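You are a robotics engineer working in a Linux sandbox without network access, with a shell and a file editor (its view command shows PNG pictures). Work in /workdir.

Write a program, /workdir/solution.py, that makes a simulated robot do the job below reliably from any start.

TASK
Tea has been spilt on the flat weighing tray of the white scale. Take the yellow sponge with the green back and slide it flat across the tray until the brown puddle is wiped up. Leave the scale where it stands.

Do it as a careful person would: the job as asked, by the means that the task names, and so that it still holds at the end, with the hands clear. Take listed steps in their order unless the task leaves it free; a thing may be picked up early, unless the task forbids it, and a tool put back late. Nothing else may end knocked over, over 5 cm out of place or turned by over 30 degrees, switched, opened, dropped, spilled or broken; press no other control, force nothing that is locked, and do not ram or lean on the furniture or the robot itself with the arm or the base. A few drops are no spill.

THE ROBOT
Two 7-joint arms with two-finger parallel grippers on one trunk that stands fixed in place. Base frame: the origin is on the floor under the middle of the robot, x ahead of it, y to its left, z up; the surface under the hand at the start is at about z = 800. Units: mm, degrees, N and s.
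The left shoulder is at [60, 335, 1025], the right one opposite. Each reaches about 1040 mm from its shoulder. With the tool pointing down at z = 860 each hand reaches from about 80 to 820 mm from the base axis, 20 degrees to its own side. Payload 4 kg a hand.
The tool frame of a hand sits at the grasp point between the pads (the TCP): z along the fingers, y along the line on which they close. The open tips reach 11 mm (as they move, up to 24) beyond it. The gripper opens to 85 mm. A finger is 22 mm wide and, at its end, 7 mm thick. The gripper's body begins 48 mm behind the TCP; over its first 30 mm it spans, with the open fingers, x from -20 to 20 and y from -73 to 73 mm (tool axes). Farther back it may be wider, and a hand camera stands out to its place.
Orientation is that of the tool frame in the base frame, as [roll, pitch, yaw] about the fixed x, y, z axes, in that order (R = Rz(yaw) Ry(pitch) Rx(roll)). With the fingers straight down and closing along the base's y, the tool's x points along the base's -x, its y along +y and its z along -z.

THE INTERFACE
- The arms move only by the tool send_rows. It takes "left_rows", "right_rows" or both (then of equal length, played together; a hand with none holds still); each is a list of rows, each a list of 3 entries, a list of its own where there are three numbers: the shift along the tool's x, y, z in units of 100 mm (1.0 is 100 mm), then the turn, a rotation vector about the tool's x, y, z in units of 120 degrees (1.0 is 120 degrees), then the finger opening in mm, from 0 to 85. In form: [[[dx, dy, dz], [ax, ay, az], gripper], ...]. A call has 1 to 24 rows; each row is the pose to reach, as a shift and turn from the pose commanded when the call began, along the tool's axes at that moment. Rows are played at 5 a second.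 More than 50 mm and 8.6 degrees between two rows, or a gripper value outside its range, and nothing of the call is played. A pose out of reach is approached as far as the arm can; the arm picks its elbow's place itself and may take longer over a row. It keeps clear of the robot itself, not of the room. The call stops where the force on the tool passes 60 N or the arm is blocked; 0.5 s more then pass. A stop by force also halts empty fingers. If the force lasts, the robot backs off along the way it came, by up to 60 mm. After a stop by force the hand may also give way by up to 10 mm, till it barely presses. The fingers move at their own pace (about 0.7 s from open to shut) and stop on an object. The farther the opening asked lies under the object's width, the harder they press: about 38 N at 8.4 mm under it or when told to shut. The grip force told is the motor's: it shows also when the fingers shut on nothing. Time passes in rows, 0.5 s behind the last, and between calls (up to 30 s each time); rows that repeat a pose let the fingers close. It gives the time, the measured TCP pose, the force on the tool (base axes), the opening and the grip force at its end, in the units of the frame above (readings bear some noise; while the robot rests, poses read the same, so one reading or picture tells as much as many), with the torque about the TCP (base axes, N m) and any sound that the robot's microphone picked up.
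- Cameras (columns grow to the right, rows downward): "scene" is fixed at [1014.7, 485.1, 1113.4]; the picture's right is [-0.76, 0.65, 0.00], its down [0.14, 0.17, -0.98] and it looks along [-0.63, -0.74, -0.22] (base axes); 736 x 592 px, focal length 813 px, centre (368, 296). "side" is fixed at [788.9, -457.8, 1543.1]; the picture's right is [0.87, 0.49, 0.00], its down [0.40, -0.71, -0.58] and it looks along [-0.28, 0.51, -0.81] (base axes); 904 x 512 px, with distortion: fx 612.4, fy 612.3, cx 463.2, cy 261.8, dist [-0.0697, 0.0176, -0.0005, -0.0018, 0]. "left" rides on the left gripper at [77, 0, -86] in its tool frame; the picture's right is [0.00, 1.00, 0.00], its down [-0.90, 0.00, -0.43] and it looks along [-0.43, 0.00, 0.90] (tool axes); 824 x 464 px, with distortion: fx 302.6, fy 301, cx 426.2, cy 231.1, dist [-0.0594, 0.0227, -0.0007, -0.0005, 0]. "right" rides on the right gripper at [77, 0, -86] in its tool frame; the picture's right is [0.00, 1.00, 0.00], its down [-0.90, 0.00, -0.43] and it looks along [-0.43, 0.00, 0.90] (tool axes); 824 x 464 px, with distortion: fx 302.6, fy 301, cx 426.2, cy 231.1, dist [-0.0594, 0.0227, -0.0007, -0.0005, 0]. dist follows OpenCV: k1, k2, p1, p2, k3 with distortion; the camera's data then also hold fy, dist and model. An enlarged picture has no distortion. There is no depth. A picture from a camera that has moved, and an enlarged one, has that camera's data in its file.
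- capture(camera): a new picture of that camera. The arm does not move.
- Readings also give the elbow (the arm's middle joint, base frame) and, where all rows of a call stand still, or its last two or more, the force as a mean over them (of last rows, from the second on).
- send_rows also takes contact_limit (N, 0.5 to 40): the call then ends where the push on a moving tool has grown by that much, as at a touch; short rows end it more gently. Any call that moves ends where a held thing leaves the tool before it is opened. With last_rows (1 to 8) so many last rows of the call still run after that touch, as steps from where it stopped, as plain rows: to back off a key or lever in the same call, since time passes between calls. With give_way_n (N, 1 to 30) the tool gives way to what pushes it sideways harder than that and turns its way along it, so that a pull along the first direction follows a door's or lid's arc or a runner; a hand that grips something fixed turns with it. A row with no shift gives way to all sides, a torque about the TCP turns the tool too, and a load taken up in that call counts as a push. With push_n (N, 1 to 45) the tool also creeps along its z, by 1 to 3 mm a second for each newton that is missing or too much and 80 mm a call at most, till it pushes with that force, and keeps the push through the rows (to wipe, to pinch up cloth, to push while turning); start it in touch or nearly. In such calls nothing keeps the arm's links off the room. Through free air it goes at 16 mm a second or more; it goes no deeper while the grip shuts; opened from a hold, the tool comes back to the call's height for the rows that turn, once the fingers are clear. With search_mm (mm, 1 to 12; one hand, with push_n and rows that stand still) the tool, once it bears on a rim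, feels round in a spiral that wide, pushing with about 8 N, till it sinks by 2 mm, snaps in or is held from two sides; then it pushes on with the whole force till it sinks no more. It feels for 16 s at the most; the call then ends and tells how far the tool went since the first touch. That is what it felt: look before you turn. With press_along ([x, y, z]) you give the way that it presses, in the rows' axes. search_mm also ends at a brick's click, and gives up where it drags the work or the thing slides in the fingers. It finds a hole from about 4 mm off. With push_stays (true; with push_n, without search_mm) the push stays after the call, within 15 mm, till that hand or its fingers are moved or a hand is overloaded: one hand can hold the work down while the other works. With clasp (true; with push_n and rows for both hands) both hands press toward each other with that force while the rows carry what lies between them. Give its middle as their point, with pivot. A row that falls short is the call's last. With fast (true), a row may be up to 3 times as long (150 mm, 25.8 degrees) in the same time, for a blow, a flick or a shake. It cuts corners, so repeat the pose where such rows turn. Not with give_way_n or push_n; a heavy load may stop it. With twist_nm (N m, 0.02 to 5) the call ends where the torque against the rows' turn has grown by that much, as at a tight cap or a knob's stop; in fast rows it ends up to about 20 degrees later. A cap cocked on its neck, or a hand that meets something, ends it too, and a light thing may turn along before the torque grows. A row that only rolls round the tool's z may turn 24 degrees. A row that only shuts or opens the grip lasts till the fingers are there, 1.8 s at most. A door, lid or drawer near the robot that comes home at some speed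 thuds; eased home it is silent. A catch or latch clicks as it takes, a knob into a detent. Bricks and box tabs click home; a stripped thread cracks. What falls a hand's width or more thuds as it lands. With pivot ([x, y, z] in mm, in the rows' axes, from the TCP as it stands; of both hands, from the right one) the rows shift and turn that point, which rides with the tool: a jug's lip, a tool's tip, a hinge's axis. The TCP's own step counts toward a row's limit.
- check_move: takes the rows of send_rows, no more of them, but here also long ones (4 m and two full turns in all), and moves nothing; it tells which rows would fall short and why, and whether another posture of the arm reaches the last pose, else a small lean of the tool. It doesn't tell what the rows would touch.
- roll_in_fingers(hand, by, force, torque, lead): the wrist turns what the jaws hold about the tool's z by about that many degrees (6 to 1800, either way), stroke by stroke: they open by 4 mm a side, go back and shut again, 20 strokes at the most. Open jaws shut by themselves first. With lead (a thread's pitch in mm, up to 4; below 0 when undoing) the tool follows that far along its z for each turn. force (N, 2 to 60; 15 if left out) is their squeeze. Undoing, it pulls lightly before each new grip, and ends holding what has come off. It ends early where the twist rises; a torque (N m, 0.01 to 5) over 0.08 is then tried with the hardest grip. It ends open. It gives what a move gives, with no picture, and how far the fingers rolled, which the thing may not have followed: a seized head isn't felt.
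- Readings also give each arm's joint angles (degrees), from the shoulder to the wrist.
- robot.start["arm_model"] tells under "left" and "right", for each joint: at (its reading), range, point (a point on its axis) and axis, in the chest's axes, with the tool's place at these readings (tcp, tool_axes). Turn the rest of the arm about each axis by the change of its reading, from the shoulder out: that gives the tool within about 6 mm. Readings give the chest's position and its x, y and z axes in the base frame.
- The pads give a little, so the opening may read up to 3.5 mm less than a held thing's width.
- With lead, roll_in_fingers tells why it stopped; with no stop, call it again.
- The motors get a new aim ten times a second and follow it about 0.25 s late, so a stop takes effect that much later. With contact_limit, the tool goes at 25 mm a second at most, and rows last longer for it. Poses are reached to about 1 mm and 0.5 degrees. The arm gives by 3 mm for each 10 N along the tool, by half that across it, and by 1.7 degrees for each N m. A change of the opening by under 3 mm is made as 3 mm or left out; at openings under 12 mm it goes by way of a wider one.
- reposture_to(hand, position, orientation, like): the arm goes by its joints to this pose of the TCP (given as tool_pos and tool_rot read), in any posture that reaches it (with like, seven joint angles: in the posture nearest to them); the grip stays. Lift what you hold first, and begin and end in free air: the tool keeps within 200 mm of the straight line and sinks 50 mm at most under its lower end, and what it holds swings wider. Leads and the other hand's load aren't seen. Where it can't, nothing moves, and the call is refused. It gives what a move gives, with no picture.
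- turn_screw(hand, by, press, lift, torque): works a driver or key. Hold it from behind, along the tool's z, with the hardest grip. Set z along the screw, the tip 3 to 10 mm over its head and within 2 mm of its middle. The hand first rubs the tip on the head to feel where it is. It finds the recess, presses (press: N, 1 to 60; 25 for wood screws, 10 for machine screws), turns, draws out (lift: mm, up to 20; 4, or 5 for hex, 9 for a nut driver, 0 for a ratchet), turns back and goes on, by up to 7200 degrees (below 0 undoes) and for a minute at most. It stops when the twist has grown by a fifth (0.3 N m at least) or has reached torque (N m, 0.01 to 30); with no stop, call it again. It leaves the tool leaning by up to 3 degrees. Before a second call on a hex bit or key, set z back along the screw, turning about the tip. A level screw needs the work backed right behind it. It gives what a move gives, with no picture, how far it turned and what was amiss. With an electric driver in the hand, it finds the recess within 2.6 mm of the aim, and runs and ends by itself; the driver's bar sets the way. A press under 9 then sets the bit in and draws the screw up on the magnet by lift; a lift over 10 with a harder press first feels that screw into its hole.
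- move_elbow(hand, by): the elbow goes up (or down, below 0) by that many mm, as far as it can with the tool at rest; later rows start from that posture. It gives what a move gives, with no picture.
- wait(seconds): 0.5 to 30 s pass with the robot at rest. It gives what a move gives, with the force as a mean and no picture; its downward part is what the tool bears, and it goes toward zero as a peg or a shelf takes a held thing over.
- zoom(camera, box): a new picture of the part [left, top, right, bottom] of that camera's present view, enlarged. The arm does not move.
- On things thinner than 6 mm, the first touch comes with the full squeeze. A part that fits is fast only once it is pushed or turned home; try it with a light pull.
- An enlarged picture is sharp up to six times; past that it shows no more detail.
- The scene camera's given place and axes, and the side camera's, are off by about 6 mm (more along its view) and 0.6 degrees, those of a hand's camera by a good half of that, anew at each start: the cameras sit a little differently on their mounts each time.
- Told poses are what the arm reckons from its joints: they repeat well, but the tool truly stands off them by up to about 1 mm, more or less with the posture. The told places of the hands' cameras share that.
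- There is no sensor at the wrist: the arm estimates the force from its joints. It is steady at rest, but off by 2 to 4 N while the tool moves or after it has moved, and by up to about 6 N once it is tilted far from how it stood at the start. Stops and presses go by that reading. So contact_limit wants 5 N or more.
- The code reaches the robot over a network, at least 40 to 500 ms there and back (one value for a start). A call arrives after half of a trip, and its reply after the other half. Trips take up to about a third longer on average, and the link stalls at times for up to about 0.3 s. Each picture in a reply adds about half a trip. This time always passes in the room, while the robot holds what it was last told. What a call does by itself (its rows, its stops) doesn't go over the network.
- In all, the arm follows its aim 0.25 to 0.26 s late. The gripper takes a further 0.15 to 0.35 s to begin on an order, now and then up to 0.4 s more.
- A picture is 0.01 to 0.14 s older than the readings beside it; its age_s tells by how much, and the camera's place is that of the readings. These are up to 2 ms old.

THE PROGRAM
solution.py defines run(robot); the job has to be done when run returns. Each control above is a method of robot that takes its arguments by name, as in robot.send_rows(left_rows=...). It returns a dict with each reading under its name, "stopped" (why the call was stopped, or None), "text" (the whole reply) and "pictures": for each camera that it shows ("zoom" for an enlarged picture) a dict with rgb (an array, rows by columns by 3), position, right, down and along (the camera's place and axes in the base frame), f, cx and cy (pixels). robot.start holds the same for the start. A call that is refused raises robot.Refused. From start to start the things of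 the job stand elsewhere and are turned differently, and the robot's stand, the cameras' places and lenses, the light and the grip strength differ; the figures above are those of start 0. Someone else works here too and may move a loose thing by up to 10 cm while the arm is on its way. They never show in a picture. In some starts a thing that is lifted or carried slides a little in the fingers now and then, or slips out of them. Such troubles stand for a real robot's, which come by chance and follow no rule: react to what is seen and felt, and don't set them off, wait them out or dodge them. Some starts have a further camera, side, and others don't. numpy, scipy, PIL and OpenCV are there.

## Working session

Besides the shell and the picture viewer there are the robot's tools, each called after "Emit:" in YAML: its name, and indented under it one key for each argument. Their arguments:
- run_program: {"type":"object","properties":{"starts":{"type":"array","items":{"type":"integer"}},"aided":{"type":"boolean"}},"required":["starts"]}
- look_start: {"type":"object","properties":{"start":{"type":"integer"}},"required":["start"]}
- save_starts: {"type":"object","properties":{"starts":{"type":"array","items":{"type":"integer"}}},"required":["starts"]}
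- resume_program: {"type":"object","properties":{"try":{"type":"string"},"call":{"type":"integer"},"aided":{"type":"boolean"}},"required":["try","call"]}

Start 0 reads:
time_s: 0.0
left_tool_pos: [516.9, 167.5, 1031.5]
left_tool_rot: [180.0, 0.0, -180.0]
left_contact_force: [0.0, 0.0, 0.0]
left_moment: [0.0, 0.0, 0.0]
left_width: 85.2
left_grip_force: 0.0
left_joint angles: [3.5, 27.3, -26.1, 76.4, 11.8, 79.0, 150.7]
left_elbow: [250.9, 323.8, 1399.8]
right_tool_pos: [448.1, -307.4, 1053.2]
right_tool_rot: [-179.9, -0.1, 180.0]
right_contact_force: [0.0, 0.0, 0.0]
right_moment: [0.0, 0.0, 0.0]
right_width: 85.2
right_grip_force: 0.0
right_joint angles: [-47.7, 36.3, -88.2, 90.6, 36.4, 88.6, 138.8]
right_elbow: [215.8, -518.1, 1367.2]
chest position: [-0.0, 0.1, 1024.8]
chest axes: [[1.0, -0.0002, 0.0], [0.0002, 1.0, 0.0], [0.0, 0.0, 1.0]]
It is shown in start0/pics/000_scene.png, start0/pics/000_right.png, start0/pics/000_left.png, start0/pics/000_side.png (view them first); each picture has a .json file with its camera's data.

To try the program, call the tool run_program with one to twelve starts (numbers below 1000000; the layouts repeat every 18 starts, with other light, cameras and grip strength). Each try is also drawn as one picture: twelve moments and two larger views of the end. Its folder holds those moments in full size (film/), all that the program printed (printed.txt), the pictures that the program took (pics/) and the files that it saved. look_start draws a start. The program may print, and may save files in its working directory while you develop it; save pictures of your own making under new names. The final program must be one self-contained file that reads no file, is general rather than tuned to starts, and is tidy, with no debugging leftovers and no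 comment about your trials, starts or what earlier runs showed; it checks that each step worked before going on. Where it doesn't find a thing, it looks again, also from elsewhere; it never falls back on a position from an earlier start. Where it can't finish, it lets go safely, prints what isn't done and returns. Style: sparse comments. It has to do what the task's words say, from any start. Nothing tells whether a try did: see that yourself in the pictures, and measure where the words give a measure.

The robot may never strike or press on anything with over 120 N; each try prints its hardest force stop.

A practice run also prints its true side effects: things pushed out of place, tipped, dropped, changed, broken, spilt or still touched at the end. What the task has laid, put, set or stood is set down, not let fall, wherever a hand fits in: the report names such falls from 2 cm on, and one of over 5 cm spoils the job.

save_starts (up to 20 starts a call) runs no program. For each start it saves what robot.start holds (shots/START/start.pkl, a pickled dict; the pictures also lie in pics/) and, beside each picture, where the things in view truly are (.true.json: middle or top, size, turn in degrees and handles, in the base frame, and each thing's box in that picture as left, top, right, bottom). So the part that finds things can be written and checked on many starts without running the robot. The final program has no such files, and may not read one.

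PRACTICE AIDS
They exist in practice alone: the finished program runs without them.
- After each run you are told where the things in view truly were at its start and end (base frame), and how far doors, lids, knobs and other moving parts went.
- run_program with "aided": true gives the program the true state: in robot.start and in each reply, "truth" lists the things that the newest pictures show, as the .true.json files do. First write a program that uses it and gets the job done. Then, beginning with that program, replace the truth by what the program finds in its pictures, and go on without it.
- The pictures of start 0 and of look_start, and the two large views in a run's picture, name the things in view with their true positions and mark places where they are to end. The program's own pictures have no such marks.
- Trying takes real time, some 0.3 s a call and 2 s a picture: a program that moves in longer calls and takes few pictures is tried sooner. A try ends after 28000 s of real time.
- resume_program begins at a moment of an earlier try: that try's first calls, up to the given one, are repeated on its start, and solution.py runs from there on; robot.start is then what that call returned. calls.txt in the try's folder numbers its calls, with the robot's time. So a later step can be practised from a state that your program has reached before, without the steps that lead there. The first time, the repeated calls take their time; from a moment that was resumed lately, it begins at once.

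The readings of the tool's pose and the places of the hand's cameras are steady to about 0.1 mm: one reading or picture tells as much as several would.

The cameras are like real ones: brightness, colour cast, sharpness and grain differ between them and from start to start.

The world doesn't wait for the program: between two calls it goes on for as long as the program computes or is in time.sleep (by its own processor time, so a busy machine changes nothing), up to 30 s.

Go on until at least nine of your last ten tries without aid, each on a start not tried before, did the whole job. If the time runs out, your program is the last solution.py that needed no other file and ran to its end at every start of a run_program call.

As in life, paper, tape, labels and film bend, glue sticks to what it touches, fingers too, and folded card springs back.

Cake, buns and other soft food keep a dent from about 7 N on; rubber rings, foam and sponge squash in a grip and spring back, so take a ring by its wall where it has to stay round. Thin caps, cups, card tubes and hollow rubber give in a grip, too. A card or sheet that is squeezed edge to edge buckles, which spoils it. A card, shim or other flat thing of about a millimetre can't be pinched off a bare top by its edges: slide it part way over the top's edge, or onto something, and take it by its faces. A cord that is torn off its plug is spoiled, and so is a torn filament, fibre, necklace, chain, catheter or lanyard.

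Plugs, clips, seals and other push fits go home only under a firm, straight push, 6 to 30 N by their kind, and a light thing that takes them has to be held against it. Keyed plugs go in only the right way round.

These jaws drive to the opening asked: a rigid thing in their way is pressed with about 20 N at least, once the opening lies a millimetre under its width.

```bash
cd /workdir; ls -laR . | head -50; cat start0/pics/*.json; nproc; python3 -c "import cv2, scipy, numpy; print(cv2.__version__, scipy.__version__, numpy.__version__)"; pip list 2>/dev/null
```

```text
.:
total 16
drwxr-xr-x  4 agent agent 4096 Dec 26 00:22 .
drwxr-xr-x 22 root  root  4096 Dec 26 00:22 ..
drwxr-xr-x  2 agent agent 4096 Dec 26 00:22 pics
drwxr-xr-x  3 agent agent 4096 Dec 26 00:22 start0

./pics:
total 8
drwxr-xr-x 2 agent agent 4096 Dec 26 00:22 .
drwxr-xr-x 4 agent agent 4096 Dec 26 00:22 ..

./start0:
total 12
drwxr-xr-x 3 agent agent 4096 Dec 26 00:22 .
drwxr-xr-x 4 agent agent 4096 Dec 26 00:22 ..
drwxr-xr-x 2 agent agent 4096 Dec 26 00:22 pics

./start0/pics:
total 2272
drwxr-xr-x 2 agent agent   4096 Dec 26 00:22 .
drwxr-xr-x 3 agent agent   4096 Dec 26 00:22 ..
-rw-r--r-- 1 agent agent    272 Jan  1  1970 000_left.json
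-rw-r--r-- 1 agent agent 511778 Jan  1  1970 000_left.png
-rw-r--r-- 1 agent agent    276 Jan  1  1970 000_right.json
-rw-r--r-- 1 agent agent 520294 Jan  1  1970 000_right.png
-rw-r--r-- 1 agent agent    197 Jan  1  1970 000_scene.json
-rw-r--r-- 1 agent agent 548609 Jan  1  1970 000_scene.png
-rw-r--r-- 1 agent agent    274 Jan  1  1970 000_side.json
-rw-r--r-- 1 agent agent 715824 Jan  1  1970 000_side.png
{"position": [439.6, 167.7, 1117.1], "right": [0.0006, 1.0, -0.0], "down": [0.9029, -0.0006, 0.4299], "along": [0.4299, -0.0003, -0.9029], "f": 302.6, "cx": 426.2, "cy": 231.1, "fy": 301.0, "dist": [-0.0594, 0.0227, -0.0007, -0.0005, 0], "model": "radial", "age_s": 0.044}{"position": [372.2, -307.3, 1139.6], "right": [-0.0005, 1.0, -0.0019], "down": [0.9032, 0.0012, 0.4293], "along": [0.4293, -0.0015, -0.9032], "f": 302.6, "cx": 426.2, "cy": 231.1, "fy": 301.0, "dist": [-0.0594, 0.0227, -0.0007, -0.0005, 0], "model": "radial", "age_s": 0.053}{"position": [1014.7, 485.1, 1113.4], "right": [-0.7607, 0.6491, 0.0], "down": [0.1428, 0.1673, -0.9755], "along": [-0.6332, -0.7421, -0.2199], "f": 813.3, "cx": 368.0, "cy": 296.0, "age_s": 0.021}{"position": [788.9, -457.8, 1543.1], "right": [0.8743, 0.4853, 0.0], "down": [0.3951, -0.7117, -0.5808], "along": [-0.2819, 0.5078, -0.814], "f": 612.4, "cx": 463.2, "cy": 261.8, "fy": 612.3, "dist": [-0.0697, 0.0176, -0.0005, -0.0018, 0], "model": "radial", "age_s": 0.05}2
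4.12.0 1.16.1 2.3.5
```

View /workdir/start0/pics/000_scene.png

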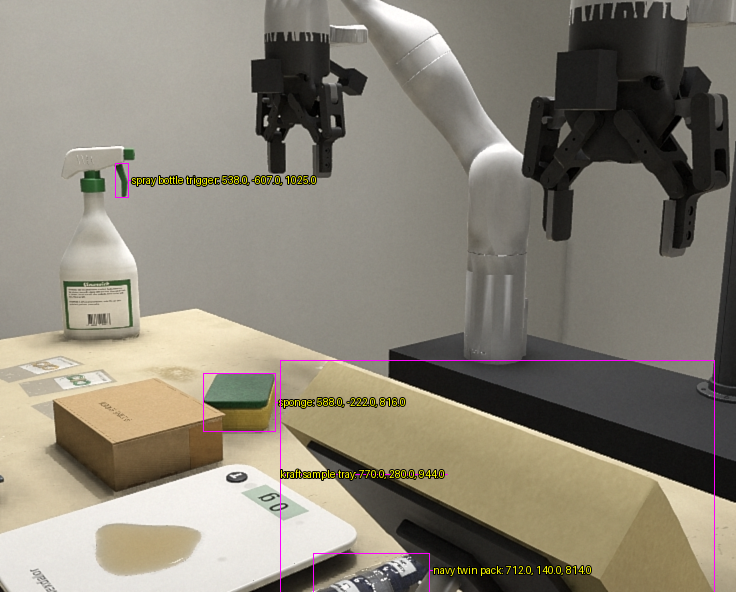

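View /workdir/start0/pics/000_right.png

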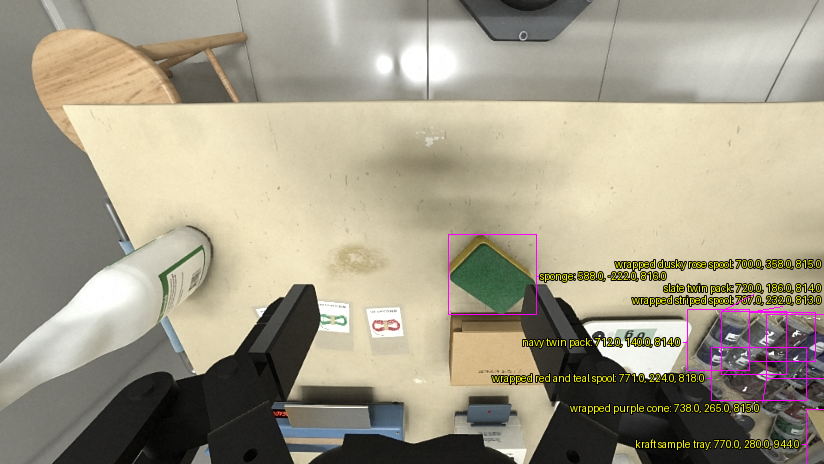

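View /workdir/start0/pics/000_left.png

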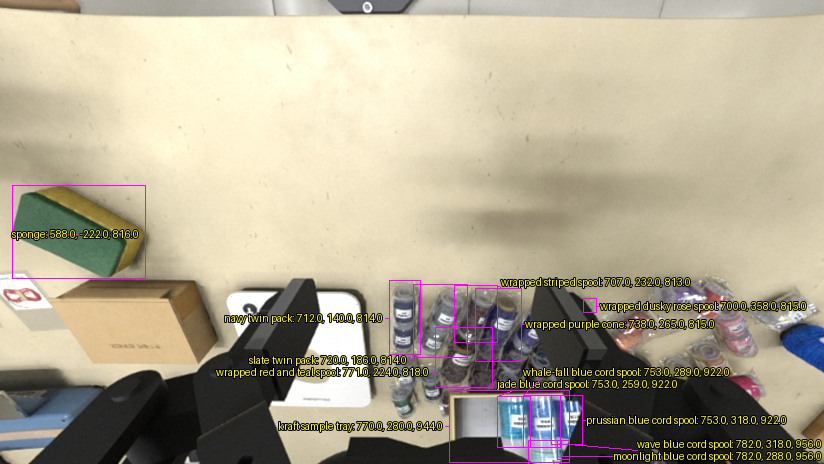

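View /workdir/start0/pics/000_side.png

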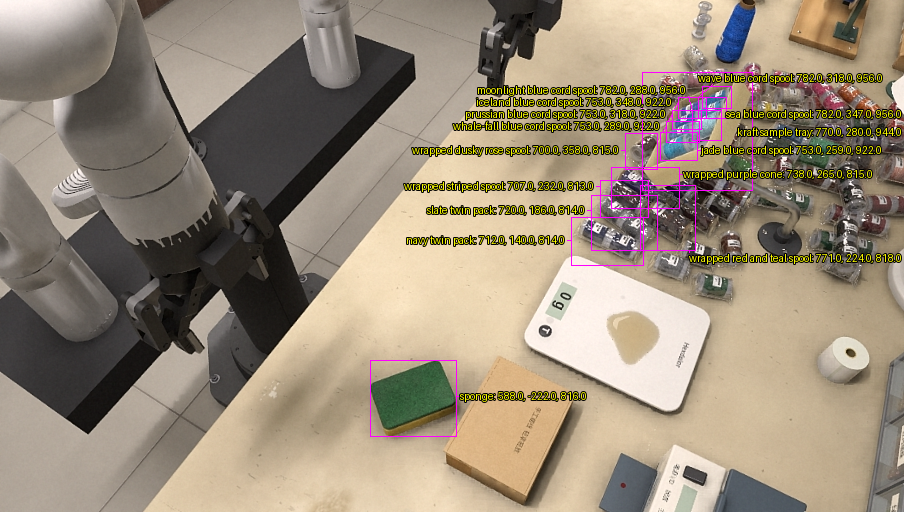

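Emit:
save_starts:
  starts: [0,1,2,3,4,5,6,7,8,9,10,11,12,13,14,15,16,17]

```text
shots/0: start.pkl, pics/000_scene.true.json, pics/000_right.true.json, pics/000_left.true.json, pics/000_side.true.json
shots/1: start.pkl, pics/000_scene.true.json, pics/000_right.true.json, pics/000_left.true.json, pics/000_side.true.json
shots/2: start.pkl, pics/000_scene.true.json, pics/000_right.true.json, pics/000_left.true.json, pics/000_side.true.json
shots/3: start.pkl, pics/000_scene.true.json, pics/000_right.true.json, pics/000_left.true.json, pics/000_side.true.json
shots/4: start.pkl, pics/000_scene.true.json, pics/000_right.true.json, pics/000_left.true.json, pics/000_side.true.json
shots/5: start.pkl, pics/000_scene.true.json, pics/000_right.true.json, pics/000_left.true.json, pics/000_side.true.json
shots/6: start.pkl, pics/000_scene.true.json, pics/000_right.true.json, pics/000_left.true.json, pics/000_side.true.json
shots/7: start.pkl, pics/000_scene.true.json, pics/000_right.true.json, pics/000_left.true.json, pics/000_side.true.json
shots/8: start.pkl, pics/000_scene.true.json, pics/000_right.true.json, pics/000_left.true.json, pics/000_side.true.json
shots/9: start.pkl, pics/000_scene.true.json, pics/000_right.true.json, pics/000_left.true.json, pics/000_side.true.json
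shots/10: start.pkl, pics/000_scene.true.json, pics/000_right.true.json, pics/000_left.true.json, pics/000_side.true.json
shots/11: start.pkl, pics/000_scene.true.json, pics/000_right.true.json, pics/000_left.true.json, pics/000_side.true.json
shots/12: start.pkl, pics/000_scene.true.json, pics/000_right.true.json, pics/000_left.true.json, pics/000_side.true.json
shots/13: start.pkl, pics/000_scene.true.json, pics/000_right.true.json, pics/000_left.true.json, pics/000_side.true.json
shots/14: start.pkl, pics/000_scene.true.json, pics/000_right.true.json, pics/000_left.true.json, pics/000_side.true.json
shots/15: start.pkl, pics/000_scene.true.json, pics/000_right.true.json, pics/000_left.true.json, pics/000_side.true.json
shots/16: start.pkl, pics/000_scene.true.json, pics/000_right.true.json, pics/000_left.true.json, pics/000_side.true.json
shots/17: start.pkl, pics/000_scene.true.json, pics/000_right.true.json, pics/000_left.true.json, pics/000_side.true.json
```

```bash
cd /workdir; ls -R shots/0 shots/1; cat shots/0/pics/000_side.true.json; echo; python3 -c "
import pickle
s=pickle.load(open('shots/0/start.pkl','rb'))
for k,v in s.items():
    if k=='pictures':
        for c,p in v.items(): print(c,{a:(b if a!='rgb' else b.shape) for a,b in p.items()})
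    else: print(k,repr(v))
"
```

```text
shots/0:
pics
start.pkl

shots/0/pics:
000_left.json
000_left.png
000_left.true.json
000_right.json
000_right.png
000_right.true.json
000_scene.json
000_scene.png
000_scene.true.json
000_side.json
000_side.png
000_side.true.json

shots/1:
pics
start.pkl

shots/1/pics:
000_left.json
000_left.png
000_left.true.json
000_right.json
000_right.png
000_right.true.json
000_scene.json
000_scene.png
000_scene.true.json
000_side.json
000_side.png
000_side.true.json
{"time_s": 0.0, "things": [{"name": "sponge", "centre": [588.0, -222.0, 816.0], "corners": [[639.0, -206.0, 803.0], [593.0, -168.0, 803.0], [536.0, -238.0, 817.0], [583.0, -276.0, 803.0]], "top_z": 832.0, "box": [370, 360, 456, 436]}, {"name": "jade blue cord spool", "centre": [753.0, 259.0, 922.0], "size": [29.0, 29.0, 44.0], "yaw": -90.0, "tilt": 40, "foot_top_z": [895.0, 948.0], "box": [660, 132, 697, 160]}, {"name": "whale-fall blue cord spool", "centre": [753.0, 289.0, 922.0], "size": [29.0, 29.0, 44.0], "yaw": -90.0, "tilt": 40, "foot_top_z": [895.0, 948.0], "box": [666, 121, 699, 142]}, {"name": "navy twin pack", "centre": [712.0, 140.0, 814.0], "size": [29.0, 29.0, 89.0], "yaw": -93.0, "tilt": 90, "foot_top_z": [800.0, 829.0], "box": [571, 217, 643, 265]}, {"name": "wrapped striped spool", "centre": [707.0, 232.0, 813.0], "size": [27.0, 27.0, 60.0], "yaw": -106.0, "tilt": 90, "foot_top_z": [800.0, 827.0], "box": [600, 180, 648, 217]}, {"name": "kraft sample tray", "centre": [770.0, 280.0, 944.0], "size": [173.0, 105.0, 38.0], "yaw": -90.0, "tilt": 50, "foot_top_z": [892.0, 997.0], "box": [642, 72, 752, 190]}, {"name": "slate twin pack", "centre": [720.0, 186.0, 814.0], "size": [29.0, 29.0, 89.0], "yaw": -110.0, "tilt": 90, "foot_top_z": [800.0, 829.0], "box": [591, 195, 657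, 250]}, {"name": "moonlight blue cord spool", "centre": [782.0, 288.0, 956.0], "size": [29.0, 29.0, 44.0], "yaw": -90.0, "tilt": 40, "foot_top_z": [929.0, 982.0], "box": [692, 110, 721, 140]}, {"name": "prussian blue cord spool", "centre": [753.0, 318.0, 922.0], "size": [29.0, 29.0, 44.0], "yaw": -90.0, "tilt": 40, "foot_top_z": [895.0, 948.0], "box": [672, 110, 701, 129]}, {"name": "wave blue cord spool", "centre": [782.0, 318.0, 956.0], "size": [29.0, 29.0, 44.0], "yaw": -90.0, "tilt": 40, "foot_top_z": [929.0, 982.0], "box": [698, 97, 726, 118]}, {"name": "spray bottle trigger", "centre": [538.0, -607.0, 1025.0], "handles": [[532.0, -603.0, 1020.0]], "moves": "turns", "axis": [-0.5, -0.87, 0.0], "pivot": [542.0, -609.0, 1048.0], "now": -0.0, "shut_open": [0.0, 20.0]}, {"name": "wrapped purple cone", "centre": [738.0, 265.0, 815.0], "size": [46.0, 33.0, 108.0], "yaw": -100.0, "tilt": 91, "foot_top_z": [798.0, 833.0], "box": [611, 167, 679, 208]}, {"name": "iceland blue cord spool", "centre": [753.0, 348.0, 922.0], "size": [29.0, 29.0, 44.0], "yaw": -90.0, "tilt": 40, "foot_top_z": [895.0, 948.0], "box": [678, 97, 706, 118]}, {"name": "sea blue cord spool", "centre": [782.0, 347.0, 956.0], "size": [29.0, 29.0, 44.0], "yaw": -90.0, "tilt": 40, "foot_top_z": [929.0, 982.0], "box": [702, 86, 731, 108]}, {"name": "wrapped dusky rose spool", "centre": [700.0, 358.0, 815.0], "size": [38.0, 30.0, 56.0], "yaw": -17.0, "tilt": 90, "foot_top_z": [798.0, 832.0], "box": [625, 133, 657, 169]}, {"name": "wrapped red and teal spool", "centre": [771.0, 224.0, 818.0], "size": [56.0, 37.0, 90.0], "yaw": -103.0, "tilt": 90, "foot_top_z": [800.0, 837.0], "box": [640, 185, 695, 250]}]}
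stopped None
text 'time_s: 0.0\nleft_tool_pos: [516.9, 167.5, 1031.5]\nleft_tool_rot: [180.0, 0.0, -180.0]\nleft_contact_force: [0.0, 0.0, 0.0]\nleft_moment: [0.0, 0.0, 0.0]\nleft_width: 85.2\nleft_grip_force: 0.0\nleft_joint angles: [3.5, 27.3, -26.1, 76.4, 11.8, 79.0, 150.7]\nleft_elbow: [250.9, 323.8, 1399.8]\nright_tool_pos: [448.1, -307.4, 1053.2]\nright_tool_rot: [-179.9, -0.1, 180.0]\nright_contact_force: [0.0, 0.0, 0.0]\nright_moment: [0.0, 0.0, 0.0]\nright_width: 85.2\nright_grip_force: 0.0\nright_joint angles: [-47.7, 36.3, -88.2, 90.6, 36.4, 88.6, 138.8]\nright_elbow: [215.8, -518.1, 1367.2]\nchest position: [-0.0, 0.1, 1024.8]\nchest axes: [[1.0, -0.0002, 0.0], [0.0002, 1.0, 0.0], [0.0, 0.0, 1.0]]'
time_s 0.0
left_tool_pos [516.9, 167.5, 1031.5]
left_tool_rot [180.0, 0.0, -180.0]
left_contact_force [0.0, 0.0, 0.0]
left_moment [0.0, 0.0, 0.0]
left_width 85.2
left_grip_force 0.0
left_joint angles [3.5, 27.3, -26.1, 76.4, 11.8, 79.0, 150.7]
left_elbow [250.9, 323.8, 1399.8]
right_tool_pos [448.1, -307.4, 1053.2]
right_tool_rot [-179.9, -0.1, 180.0]
right_contact_force [0.0, 0.0, 0.0]
right_moment [0.0, 0.0, 0.0]
right_width 85.2
right_grip_force 0.0
right_joint angles [-47.7, 36.3, -88.2, 90.6, 36.4, 88.6, 138.8]
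right_elbow [215.8, -518.1, 1367.2]
chest position [-0.0, 0.1, 1024.8]
chest axes [[1.0, -0.0002, 0.0], [0.0002, 1.0, 0.0], [0.0, 0.0, 1.0]]
scene {'position': array([1014.7,  485.1, 1113.4]), 'right': array([-0.7607,  0.6491,  0.    ]), 'down': array([ 0.1428,  0.1673, -0.9755]), 'along': array([-0.6332, -0.7421, -0.2199]), 'f': 813.3, 'cx': 368.0, 'cy': 296.0, 'age_s': 0.021, 'rgb': (592, 736, 3)}
right {'position': array([ 372.2, -307.3, 1139.6]), 'right': array([-5.0e-04,  1.0e+00, -1.9e-03]), 'down': array([0.9032, 0.0012, 0.4293]), 'along': array([ 0.4293, -0.0015, -0.9032]), 'f': 302.6, 'cx': 426.2, 'cy': 231.1, 'fy': 301.0, 'dist': array([-0.0594,  0.0227, -0.0007, -0.0005,  0.    ]), 'model': 'radial', 'age_s': 0.053, 'rgb': (464, 824, 3)}
left {'position': array([ 439.6,  167.7, 1117.1]), 'right': array([ 6.e-04,  1.e+00, -0.e+00]), 'down': array([ 9.029e-01, -6.000e-04,  4.299e-01]), 'along': array([ 4.299e-01, -3.000e-04, -9.029e-01]), 'f': 302.6, 'cx': 426.2, 'cy': 231.1, 'fy': 301.0, 'dist': array([-0.0594,  0.0227, -0.0007, -0.0005,  0.    ]), 'model': 'radial', 'age_s': 0.044, 'rgb': (464, 824, 3)}
side {'position': array([ 788.9, -457.8, 1543.1]), 'right': array([0.8743, 0.4853, 0.    ]), 'down': array([ 0.3951, -0.7117, -0.5808]), 'along': array([-0.2819,  0.5078, -0.814 ]), 'f': 612.4, 'cx': 463.2, 'cy': 261.8, 'fy': 612.3, 'dist': array([-0.0697,  0.0176, -0.0005, -0.0018,  0.    ]), 'model': 'radial', 'age_s': 0.05, 'rgb': (512, 904, 3)}
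arm_model {'left': {'at': [3.5, 27.32, -26.05, 76.35, 11.84, 78.99, 150.74], 'range': [[-175.0, 175.0], [-126.0, 126.0], [-175.0, 175.0], [2.0, 145.0], [-175.0, 175.0], [-117.0, 117.0], [-175.0, 175.0]], 'point': [[60.0, 330.0, -128.4], [60.3, 335.4, 0.0], [157.1, 335.8, 186.9], [250.7, 324.4, 375.1], [426.3, 218.8, 336.5], [516.9, 167.8, 316.3], [516.8, 167.6, 148.8]], 'axis': [[0.0, 0.0, -1.0], [0.061, 0.9981, 0.0], [0.4582, -0.028, 0.8884], [0.4443, 0.8729, -0.2016], [0.8562, -0.48, -0.1911], [0.4889, 0.8723, -0.0002], [-0.0002, -0.0001, -1.0]], 'slides': [False, False, False, False, False, False, False], 'tcp': [516.8, 167.6, 6.8], 'tool_axes': [[-1.0, 0.0001, 0.0002], [0.0001, 1.0, -0.0001], [-0.0002, -0.0001, -1.0]]}, 'right': {'at': [-47.66, 36.35, -88.21, 90.61, 36.37, 88.56, 138.8], 'range': [[-175.0, 175.0], [-126.0, 126.0], [-175.0, 175.0], [2.0, 145.0], [-175.0, 175.0], [-117.0, 117.0], [-175.0, 175.0]], 'point': [[60.0, -330.0, -128.4], [56.0, -333.6, 0.0], [135.3, -430.1, 169.4], [216.0, -518.3, 342.7], [369.3, -377.0, 340.8], [448.8, -307.0, 337.9], [448.5, -307.1, 170.5]], 'axis': [[0.0, 0.0, 1.0], [0.7391, 0.6736, 0.0], [-0.3992, 0.4381, -0.8054], [-0.5191, 0.6161, 0.5924], [-0.7514, -0.6592, 0.0271], [-0.6595, 0.7517, -0.0004], [0.0012, 0.0016, 1.0]], 'slides': [False, False, False, False, False, False, False], 'tcp': [448.3, -307.4, 28.4], 'tool_axes': [[-1.0, -0.001, 0.0012], [-0.001, 1.0, -0.0016], [-0.0012, -0.0016, -1.0]]}}
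```

```bash
cd /workdir; mkdir -p viz; cat > tools.py <<'EOF'
import pickle, json, numpy as np, cv2, glob
def load(i): return pickle.load(open(f'shots/{i}/start.pkl','rb'))
def truth(i):
    out={}
    for f in glob.glob(f'shots/{i}/pics/*.true.json'):
        for t in json.load(open(f))['things']: out[t['name']]=t
    return out
def sheet(ims, cols, name, labels=None, w=None):
    w = w or max(i.shape[1] for i in ims)
    ims=[cv2.resize(i,(w,int(i.shape[0]*w/i.shape[1])),interpolation=cv2.INTER_AREA) for i in ims]
    h=max(i.shape[0] for i in ims)
    rows=(len(ims)+cols-1)//cols
    S=np.zeros((rows*h,cols*w,3),np.uint8)
    for k,i in enumerate(ims):
        i=i.copy()
        if labels: cv2.putText(i,str(labels[k]),(5,22),0,0.7,(255,0,0),2)
        S[(k//cols)*h:(k//cols)*h+i.shape[0],(k%cols)*w:(k%cols)*w+w]=i
    cv2.imwrite(name,S[:,:,::-1])
EOF
python3 -c "
from tools import *
for i in range(18):
    s=load(i); t=truth(i)
    print(i,list(s['pictures']),s['left_tool_pos'],s['right_tool_pos'],s['right_tool_rot'],s['chest position'], s['pictures']['scene']['position'])
    print('   ',t.get('sponge'))
    print('   ',[n for n in t if 'spool' not in n])
sheet([load(i)['pictures']['scene']['rgb'] for i in range(9)],3,'viz/scene_a.png',range(9),w=620)
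sheet([load(i)['pictures']['scene']['rgb'] for i in range(9,18)],3,'viz/scene_b.png',range(9,18),w=620)
sheet([load(i)['pictures']['right']['rgb'] for i in range(18)],3,'viz/right.png',range(18),w=620)
"
```

```text
0 ['scene', 'right', 'left', 'side'] [516.9, 167.5, 1031.5] [448.1, -307.4, 1053.2] [-179.9, -0.1, 180.0] [-0.0, 0.1, 1024.8] [1014.7  485.1 1113.4]
    {'name': 'sponge', 'centre': [588.0, -222.0, 816.0], 'corners': [[639.0, -206.0, 803.0], [593.0, -168.0, 803.0], [536.0, -238.0, 817.0], [583.0, -276.0, 803.0]], 'top_z': 832.0, 'box': [12, 185, 145, 278]}
    ['sponge', 'navy twin pack', 'kraft sample tray', 'slate twin pack', 'spray bottle trigger', 'wrapped purple cone']
1 ['scene', 'right', 'left', 'side'] [482.9, 350.1, 1098.7] [525.2, -137.4, 1021.0] [179.8, 0.0, -179.9] [-0.1, 0.0, 1024.7] [ 944.4  658.9 1168.7]
    {'name': 'sponge', 'centre': [453.0, 196.0, 816.0], 'corners': [[485.0, 153.0, 803.0], [480.0, 242.0, 803.0], [421.0, 239.0, 803.0], [426.0, 150.0, 817.0]], 'top_z': 832.0, 'box': [244, 102, 342, 167]}
    ['sponge', 'mailing box lid', 'kraft mailing box', 'bench scale tare button', 'kraft sample tray', 'red cord sample sachet', 'wrapped purple cone']
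2 ['scene', 'right', 'left', 'side'] [481.3, 252.7, 1074.0] [434.4, -149.6, 1098.5] [180.0, 0.1, -179.9] [-0.2, 0.1, 1024.8] [ 625.6 -698.5 1136.7]
    {'name': 'sponge', 'centre': [430.0, 31.0, 816.0], 'corners': [[476.0, 59.0, 803.0], [387.0, 63.0, 803.0], [384.0, 3.0, 803.0], [473.0, -1.0, 817.0]], 'top_z': 832.0, 'box': [170, 66, 265, 165]}
    ['sponge', 'kraft sample tray', 'slate twin pack', 'navy twin pack', 'wrapped purple cone', 'mailing box lid', 'purple twin pack']
3 ['scene', 'right', 'left', 'side'] [513.9, 176.6, 1044.9] [479.0, -256.4, 1045.9] [180.0, 0.0, 180.0] [0.0, 0.2, 1024.9] [ 110.6  609.2 1160. ]
    {'name': 'sponge', 'centre': [439.0, -52.0, 816.0], 'corners': [[490.0, -35.0, 803.0], [403.0, -12.0, 803.0], [388.0, -70.0, 803.0], [474.0, -93.0, 817.0]], 'top_z': 832.0, 'box': [143, 32, 239, 154]}
    ['sponge', 'navy twin pack', 'kraft sample tray', 'slate twin pack', 'mailing box lid', 'red cord sample sachet', 'spray bottle trigger', 'wrapped purple cone', 'kraft mailing box', 'bench scale tare button', 'green cord sample sachet']
4 ['scene', 'right', 'left', 'side'] [434.1, 152.3, 1114.9] [451.8, -301.7, 1113.1] [-180.0, 0.1, -180.0] [-0.2, -0.0, 1024.7] [ 187.  -783.1 1124.4]
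    {'name': 'sponge', 'centre': [399.0, -73.0, 816.0], 'corners': [[453.0, -69.0, 803.0], [375.0, -25.0, 817.0], [345.0, -77.0, 803.0], [423.0, -121.0, 803.0]], 'top_z': 832.0, 'box': [213, 80, 293, 174]}
    ['sponge', 'mailing box lid', 'kraft sample tray', 'kraft mailing box', 'red cord sample sachet', 'slate twin pack', 'navy twin pack', 'wrapped purple cone']
5 ['scene', 'right', 'left', 'side'] [451.8, 87.9, 1095.3] [510.9, -351.0, 1044.3] [180.0, 0.1, 180.0] [-0.1, -0.1, 1024.8] [ 965.6  466.7 1157.8]
    {'name': 'sponge', 'centre': [565.0, -172.0, 816.0], 'corners': [[614.0, -151.0, 817.0], [564.0, -118.0, 803.0], [516.0, -194.0, 803.0], [566.0, -226.0, 803.0]], 'top_z': 832.0, 'box': [195, 204, 282, 276]}
    ['sponge', 'spray bottle trigger', 'red cord sample sachet', 'green cord sample sachet', 'mailing box lid', 'spray bottle', 'kraft mailing box', 'yellow cord sample sachet', 'navy twin pack', 'bench scale tare button', 'slate twin pack', 'kraft sample tray']
6 ['scene', 'right', 'left', 'side'] [447.6, 308.9, 1068.5] [454.6, -68.3, 1116.8] [180.0, 0.1, 180.0] [-0.1, -0.0, 1024.7] [ 149.2 -543.5 1161.8]
    {'name': 'sponge', 'centre': [481.0, 255.0, 816.0], 'corners': [[518.0, 294.0, 829.0], [459.0, 304.0, 803.0], [444.0, 216.0, 803.0], [503.0, 206.0, 803.0]], 'top_z': 832.0, 'box': [334, 156, 423, 227]}
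    ['sponge', 'kraft sample tray', 'bench scale tare button', 'wrapped purple cone', 'slate twin pack', 'mailing box lid']
7 ['scene', 'right', 'left', 'side'] [414.7, 199.8, 1099.3] [444.3, -119.7, 1062.6] [-180.0, 0.0, -180.0] [0.0, -0.0, 1024.8] [ 917.5 -594.6 1178.7]
    {'name': 'sponge', 'centre': [536.0, 99.0, 816.0], 'corners': [[587.0, 83.0, 803.0], [531.0, 153.0, 829.0], [485.0, 115.0, 803.0], [541.0, 45.0, 803.0]], 'top_z': 832.0, 'box': [315, 206, 395, 281]}
    ['sponge', 'mailing box lid', 'bench scale tare button', 'kraft mailing box', 'red cord sample sachet', 'navy twin pack']
8 ['scene', 'right', 'left', 'side'] [437.7, 141.0, 1111.1] [387.1, -248.5, 1110.1] [180.0, 0.1, -180.0] [-0.0, -0.2, 1024.7] [ 824.7 -710.9 1182.1]
    {'name': 'sponge', 'centre': [480.0, -71.0, 816.0], 'corners': [[527.0, -45.0, 829.0], [474.0, -17.0, 803.0], [433.0, -97.0, 803.0], [486.0, -125.0, 817.0]], 'top_z': 832.0, 'box': [220, 149, 310, 226]}
    ['sponge', 'kraft sample tray', 'navy twin pack', 'slate twin pack', 'mailing box lid', 'wrapped purple cone', 'kraft mailing box']
9 ['scene', 'right', 'left', 'side'] [436.7, 141.8, 1068.5] [420.6, -186.8, 1067.1] [179.9, 0.0, 180.0] [-0.0, -0.2, 1024.8] [ 891.4  594.5 1107.1]
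    {'name': 'sponge', 'centre': [407.0, -20.0, 816.0], 'corners': [[461.0, -25.0, 829.0], [432.0, 28.0, 803.0], [353.0, -15.0, 803.0], [382.0, -68.0, 817.0]], 'top_z': 832.0, 'box': [223, 84, 331, 192]}
    ['sponge', 'kraft sample tray', 'mailing box lid', 'navy twin pack', 'bench scale tare button', 'slate twin pack', 'wrapped purple cone', 'kraft mailing box']
10 ['scene', 'right', 'left', 'side'] [433.4, 153.3, 1088.6] [504.2, -202.5, 1057.2] [-180.0, 0.0, 180.0] [-0.0, 0.1, 1024.9] [ 944.8 -645.6 1119.5]
    {'name': 'sponge', 'centre': [424.0, 77.0, 816.0], 'corners': [[472.0, 53.0, 829.0], [465.0, 112.0, 817.0], [376.0, 101.0, 803.0], [384.0, 41.0, 817.0]], 'top_z': 832.0, 'box': [321, 106, 397, 197]}
    ['sponge', 'mailing box lid', 'bench scale tare button', 'kraft mailing box', 'kraft sample tray', 'red cord sample sachet', 'navy twin pack', 'slate twin pack', 'bench scale']
11 ['scene', 'right', 'left', 'side'] [433.3, 153.8, 1095.1] [434.3, -151.0, 1056.3] [-180.0, 0.0, -180.0] [0.0, 0.1, 1024.9] [ 997.7  466.  1255.9]
    {'name': 'sponge', 'centre': [380.0, 21.0, 816.0], 'corners': [[432.0, 8.0, 829.0], [412.0, 65.0, 803.0], [328.0, 33.0, 803.0], [348.0, -23.0, 817.0]], 'top_z': 832.0, 'box': [259, 55, 356, 160]}
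    ['sponge', 'mailing box lid', 'bench scale tare button', 'kraft mailing box', 'kraft sample tray', 'navy twin pack', 'slate twin pack', 'wrapped purple cone']
12 ['scene', 'right', 'left', 'side'] [475.7, 263.3, 1041.7] [423.2, -180.1, 1067.9] [180.0, 0.1, -180.0] [0.1, -0.1, 1024.8] [1160.1 -382.6 1205.5]
    {'name': 'sponge', 'centre': [584.0, 76.0, 816.0], 'corners': [[627.0, 108.0, 829.0], [570.0, 128.0, 803.0], [541.0, 43.0, 803.0], [598.0, 24.0, 817.0]], 'top_z': 832.0, 'box': [227, 220, 319, 290]}
    ['sponge', 'kraft sample tray', 'wrapped purple cone', 'slate twin pack', 'purple twin pack']
13 ['scene', 'right', 'left', 'side'] [438.8, 137.2, 1093.2] [428.7, -335.2, 1064.6] [-179.9, 0.2, 179.9] [0.1, 0.1, 1025.0] [ 799.7 -778.1 1133.8]
    {'name': 'sponge', 'centre': [570.0, -193.0, 816.0], 'corners': [[623.0, -202.0, 817.0], [598.0, -147.0, 803.0], [517.0, -185.0, 803.0], [542.0, -239.0, 803.0]], 'top_z': 832.0, 'box': [145, 213, 236, 290]}
    ['sponge', 'spray bottle trigger', 'mailing box lid', 'red cord sample sachet', 'kraft sample tray', 'kraft mailing box', 'navy twin pack', 'slate twin pack', 'green cord sample sachet']
14 ['scene', 'right', 'left', 'side'] [424.4, 178.6, 1080.1] [437.5, -141.4, 1114.0] [180.0, 0.0, 180.0] [-0.0, -0.1, 1024.7] [ 599.3 -681.3 1214.9]
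    {'name': 'sponge', 'centre': [509.0, -16.0, 816.0], 'corners': [[563.0, -16.0, 803.0], [488.0, 34.0, 829.0], [455.0, -16.0, 803.0], [530.0, -66.0, 803.0]], 'top_z': 832.0, 'box': [240, 184, 318, 269]}
    ['sponge', 'mailing box lid', 'kraft sample tray', 'navy twin pack', 'slate twin pack', 'bench scale tare button', 'wrapped purple cone', 'kraft mailing box']
15 ['scene', 'right', 'left', 'side'] [423.6, 178.4, 1087.9] [504.6, -202.8, 1038.3] [180.0, 0.0, 179.8] [-0.0, -0.2, 1024.8] [ 863.   654.5 1086. ]
    {'name': 'sponge', 'centre': [490.0, -68.0, 816.0], 'corners': [[543.0, -56.0, 803.0], [499.0, -15.0, 817.0], [437.0, -80.0, 829.0], [481.0, -121.0, 817.0]], 'top_z': 832.0, 'box': [187, 169, 284, 254]}
    ['sponge', 'mailing box lid', 'kraft mailing box', 'red cord sample sachet', 'bench scale tare button', 'green cord sample sachet', 'spray bottle trigger', 'navy twin pack', 'spray bottle', 'yellow cord sample sachet', 'slate twin pack', 'kraft sample tray']
16 ['scene', 'right', 'left', 'side'] [447.0, 109.1, 1086.9] [473.5, -349.1, 1040.1] [180.0, 0.1, 180.0] [-0.0, 0.0, 1024.9] [ 198.1  612.4 1147.8]
    {'name': 'sponge', 'centre': [382.0, -260.0, 816.0], 'corners': [[431.0, -238.0, 817.0], [343.0, -223.0, 829.0], [333.0, -282.0, 803.0], [421.0, -297.0, 803.0]], 'top_z': 832.0, 'box': [47, 54, 157, 155]}
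    ['sponge', 'spray bottle trigger', 'red cord sample sachet', 'green cord sample sachet', 'mailing box lid', 'spray bottle', 'kraft mailing box', 'yellow cord sample sachet', 'navy twin pack', 'kraft sample tray', 'slate twin pack', 'bench scale tare button', 'wrapped purple cone']
17 ['scene', 'right', 'left', 'side'] [440.1, 131.4, 1043.9] [411.1, -205.0, 1093.1] [179.9, -0.1, -180.0] [-0.1, -0.2, 1024.9] [ 167.8  658.8 1146. ]
    {'name': 'sponge', 'centre': [421.0, -108.0, 816.0], 'corners': [[469.0, -132.0, 803.0], [461.0, -72.0, 817.0], [373.0, -85.0, 829.0], [381.0, -144.0, 817.0]], 'top_z': 832.0, 'box': [133, 97, 246, 200]}
    ['sponge', 'navy twin pack', 'slate twin pack', 'kraft sample tray', 'bench scale tare button', 'mailing box lid', 'wrapped purple cone']
```

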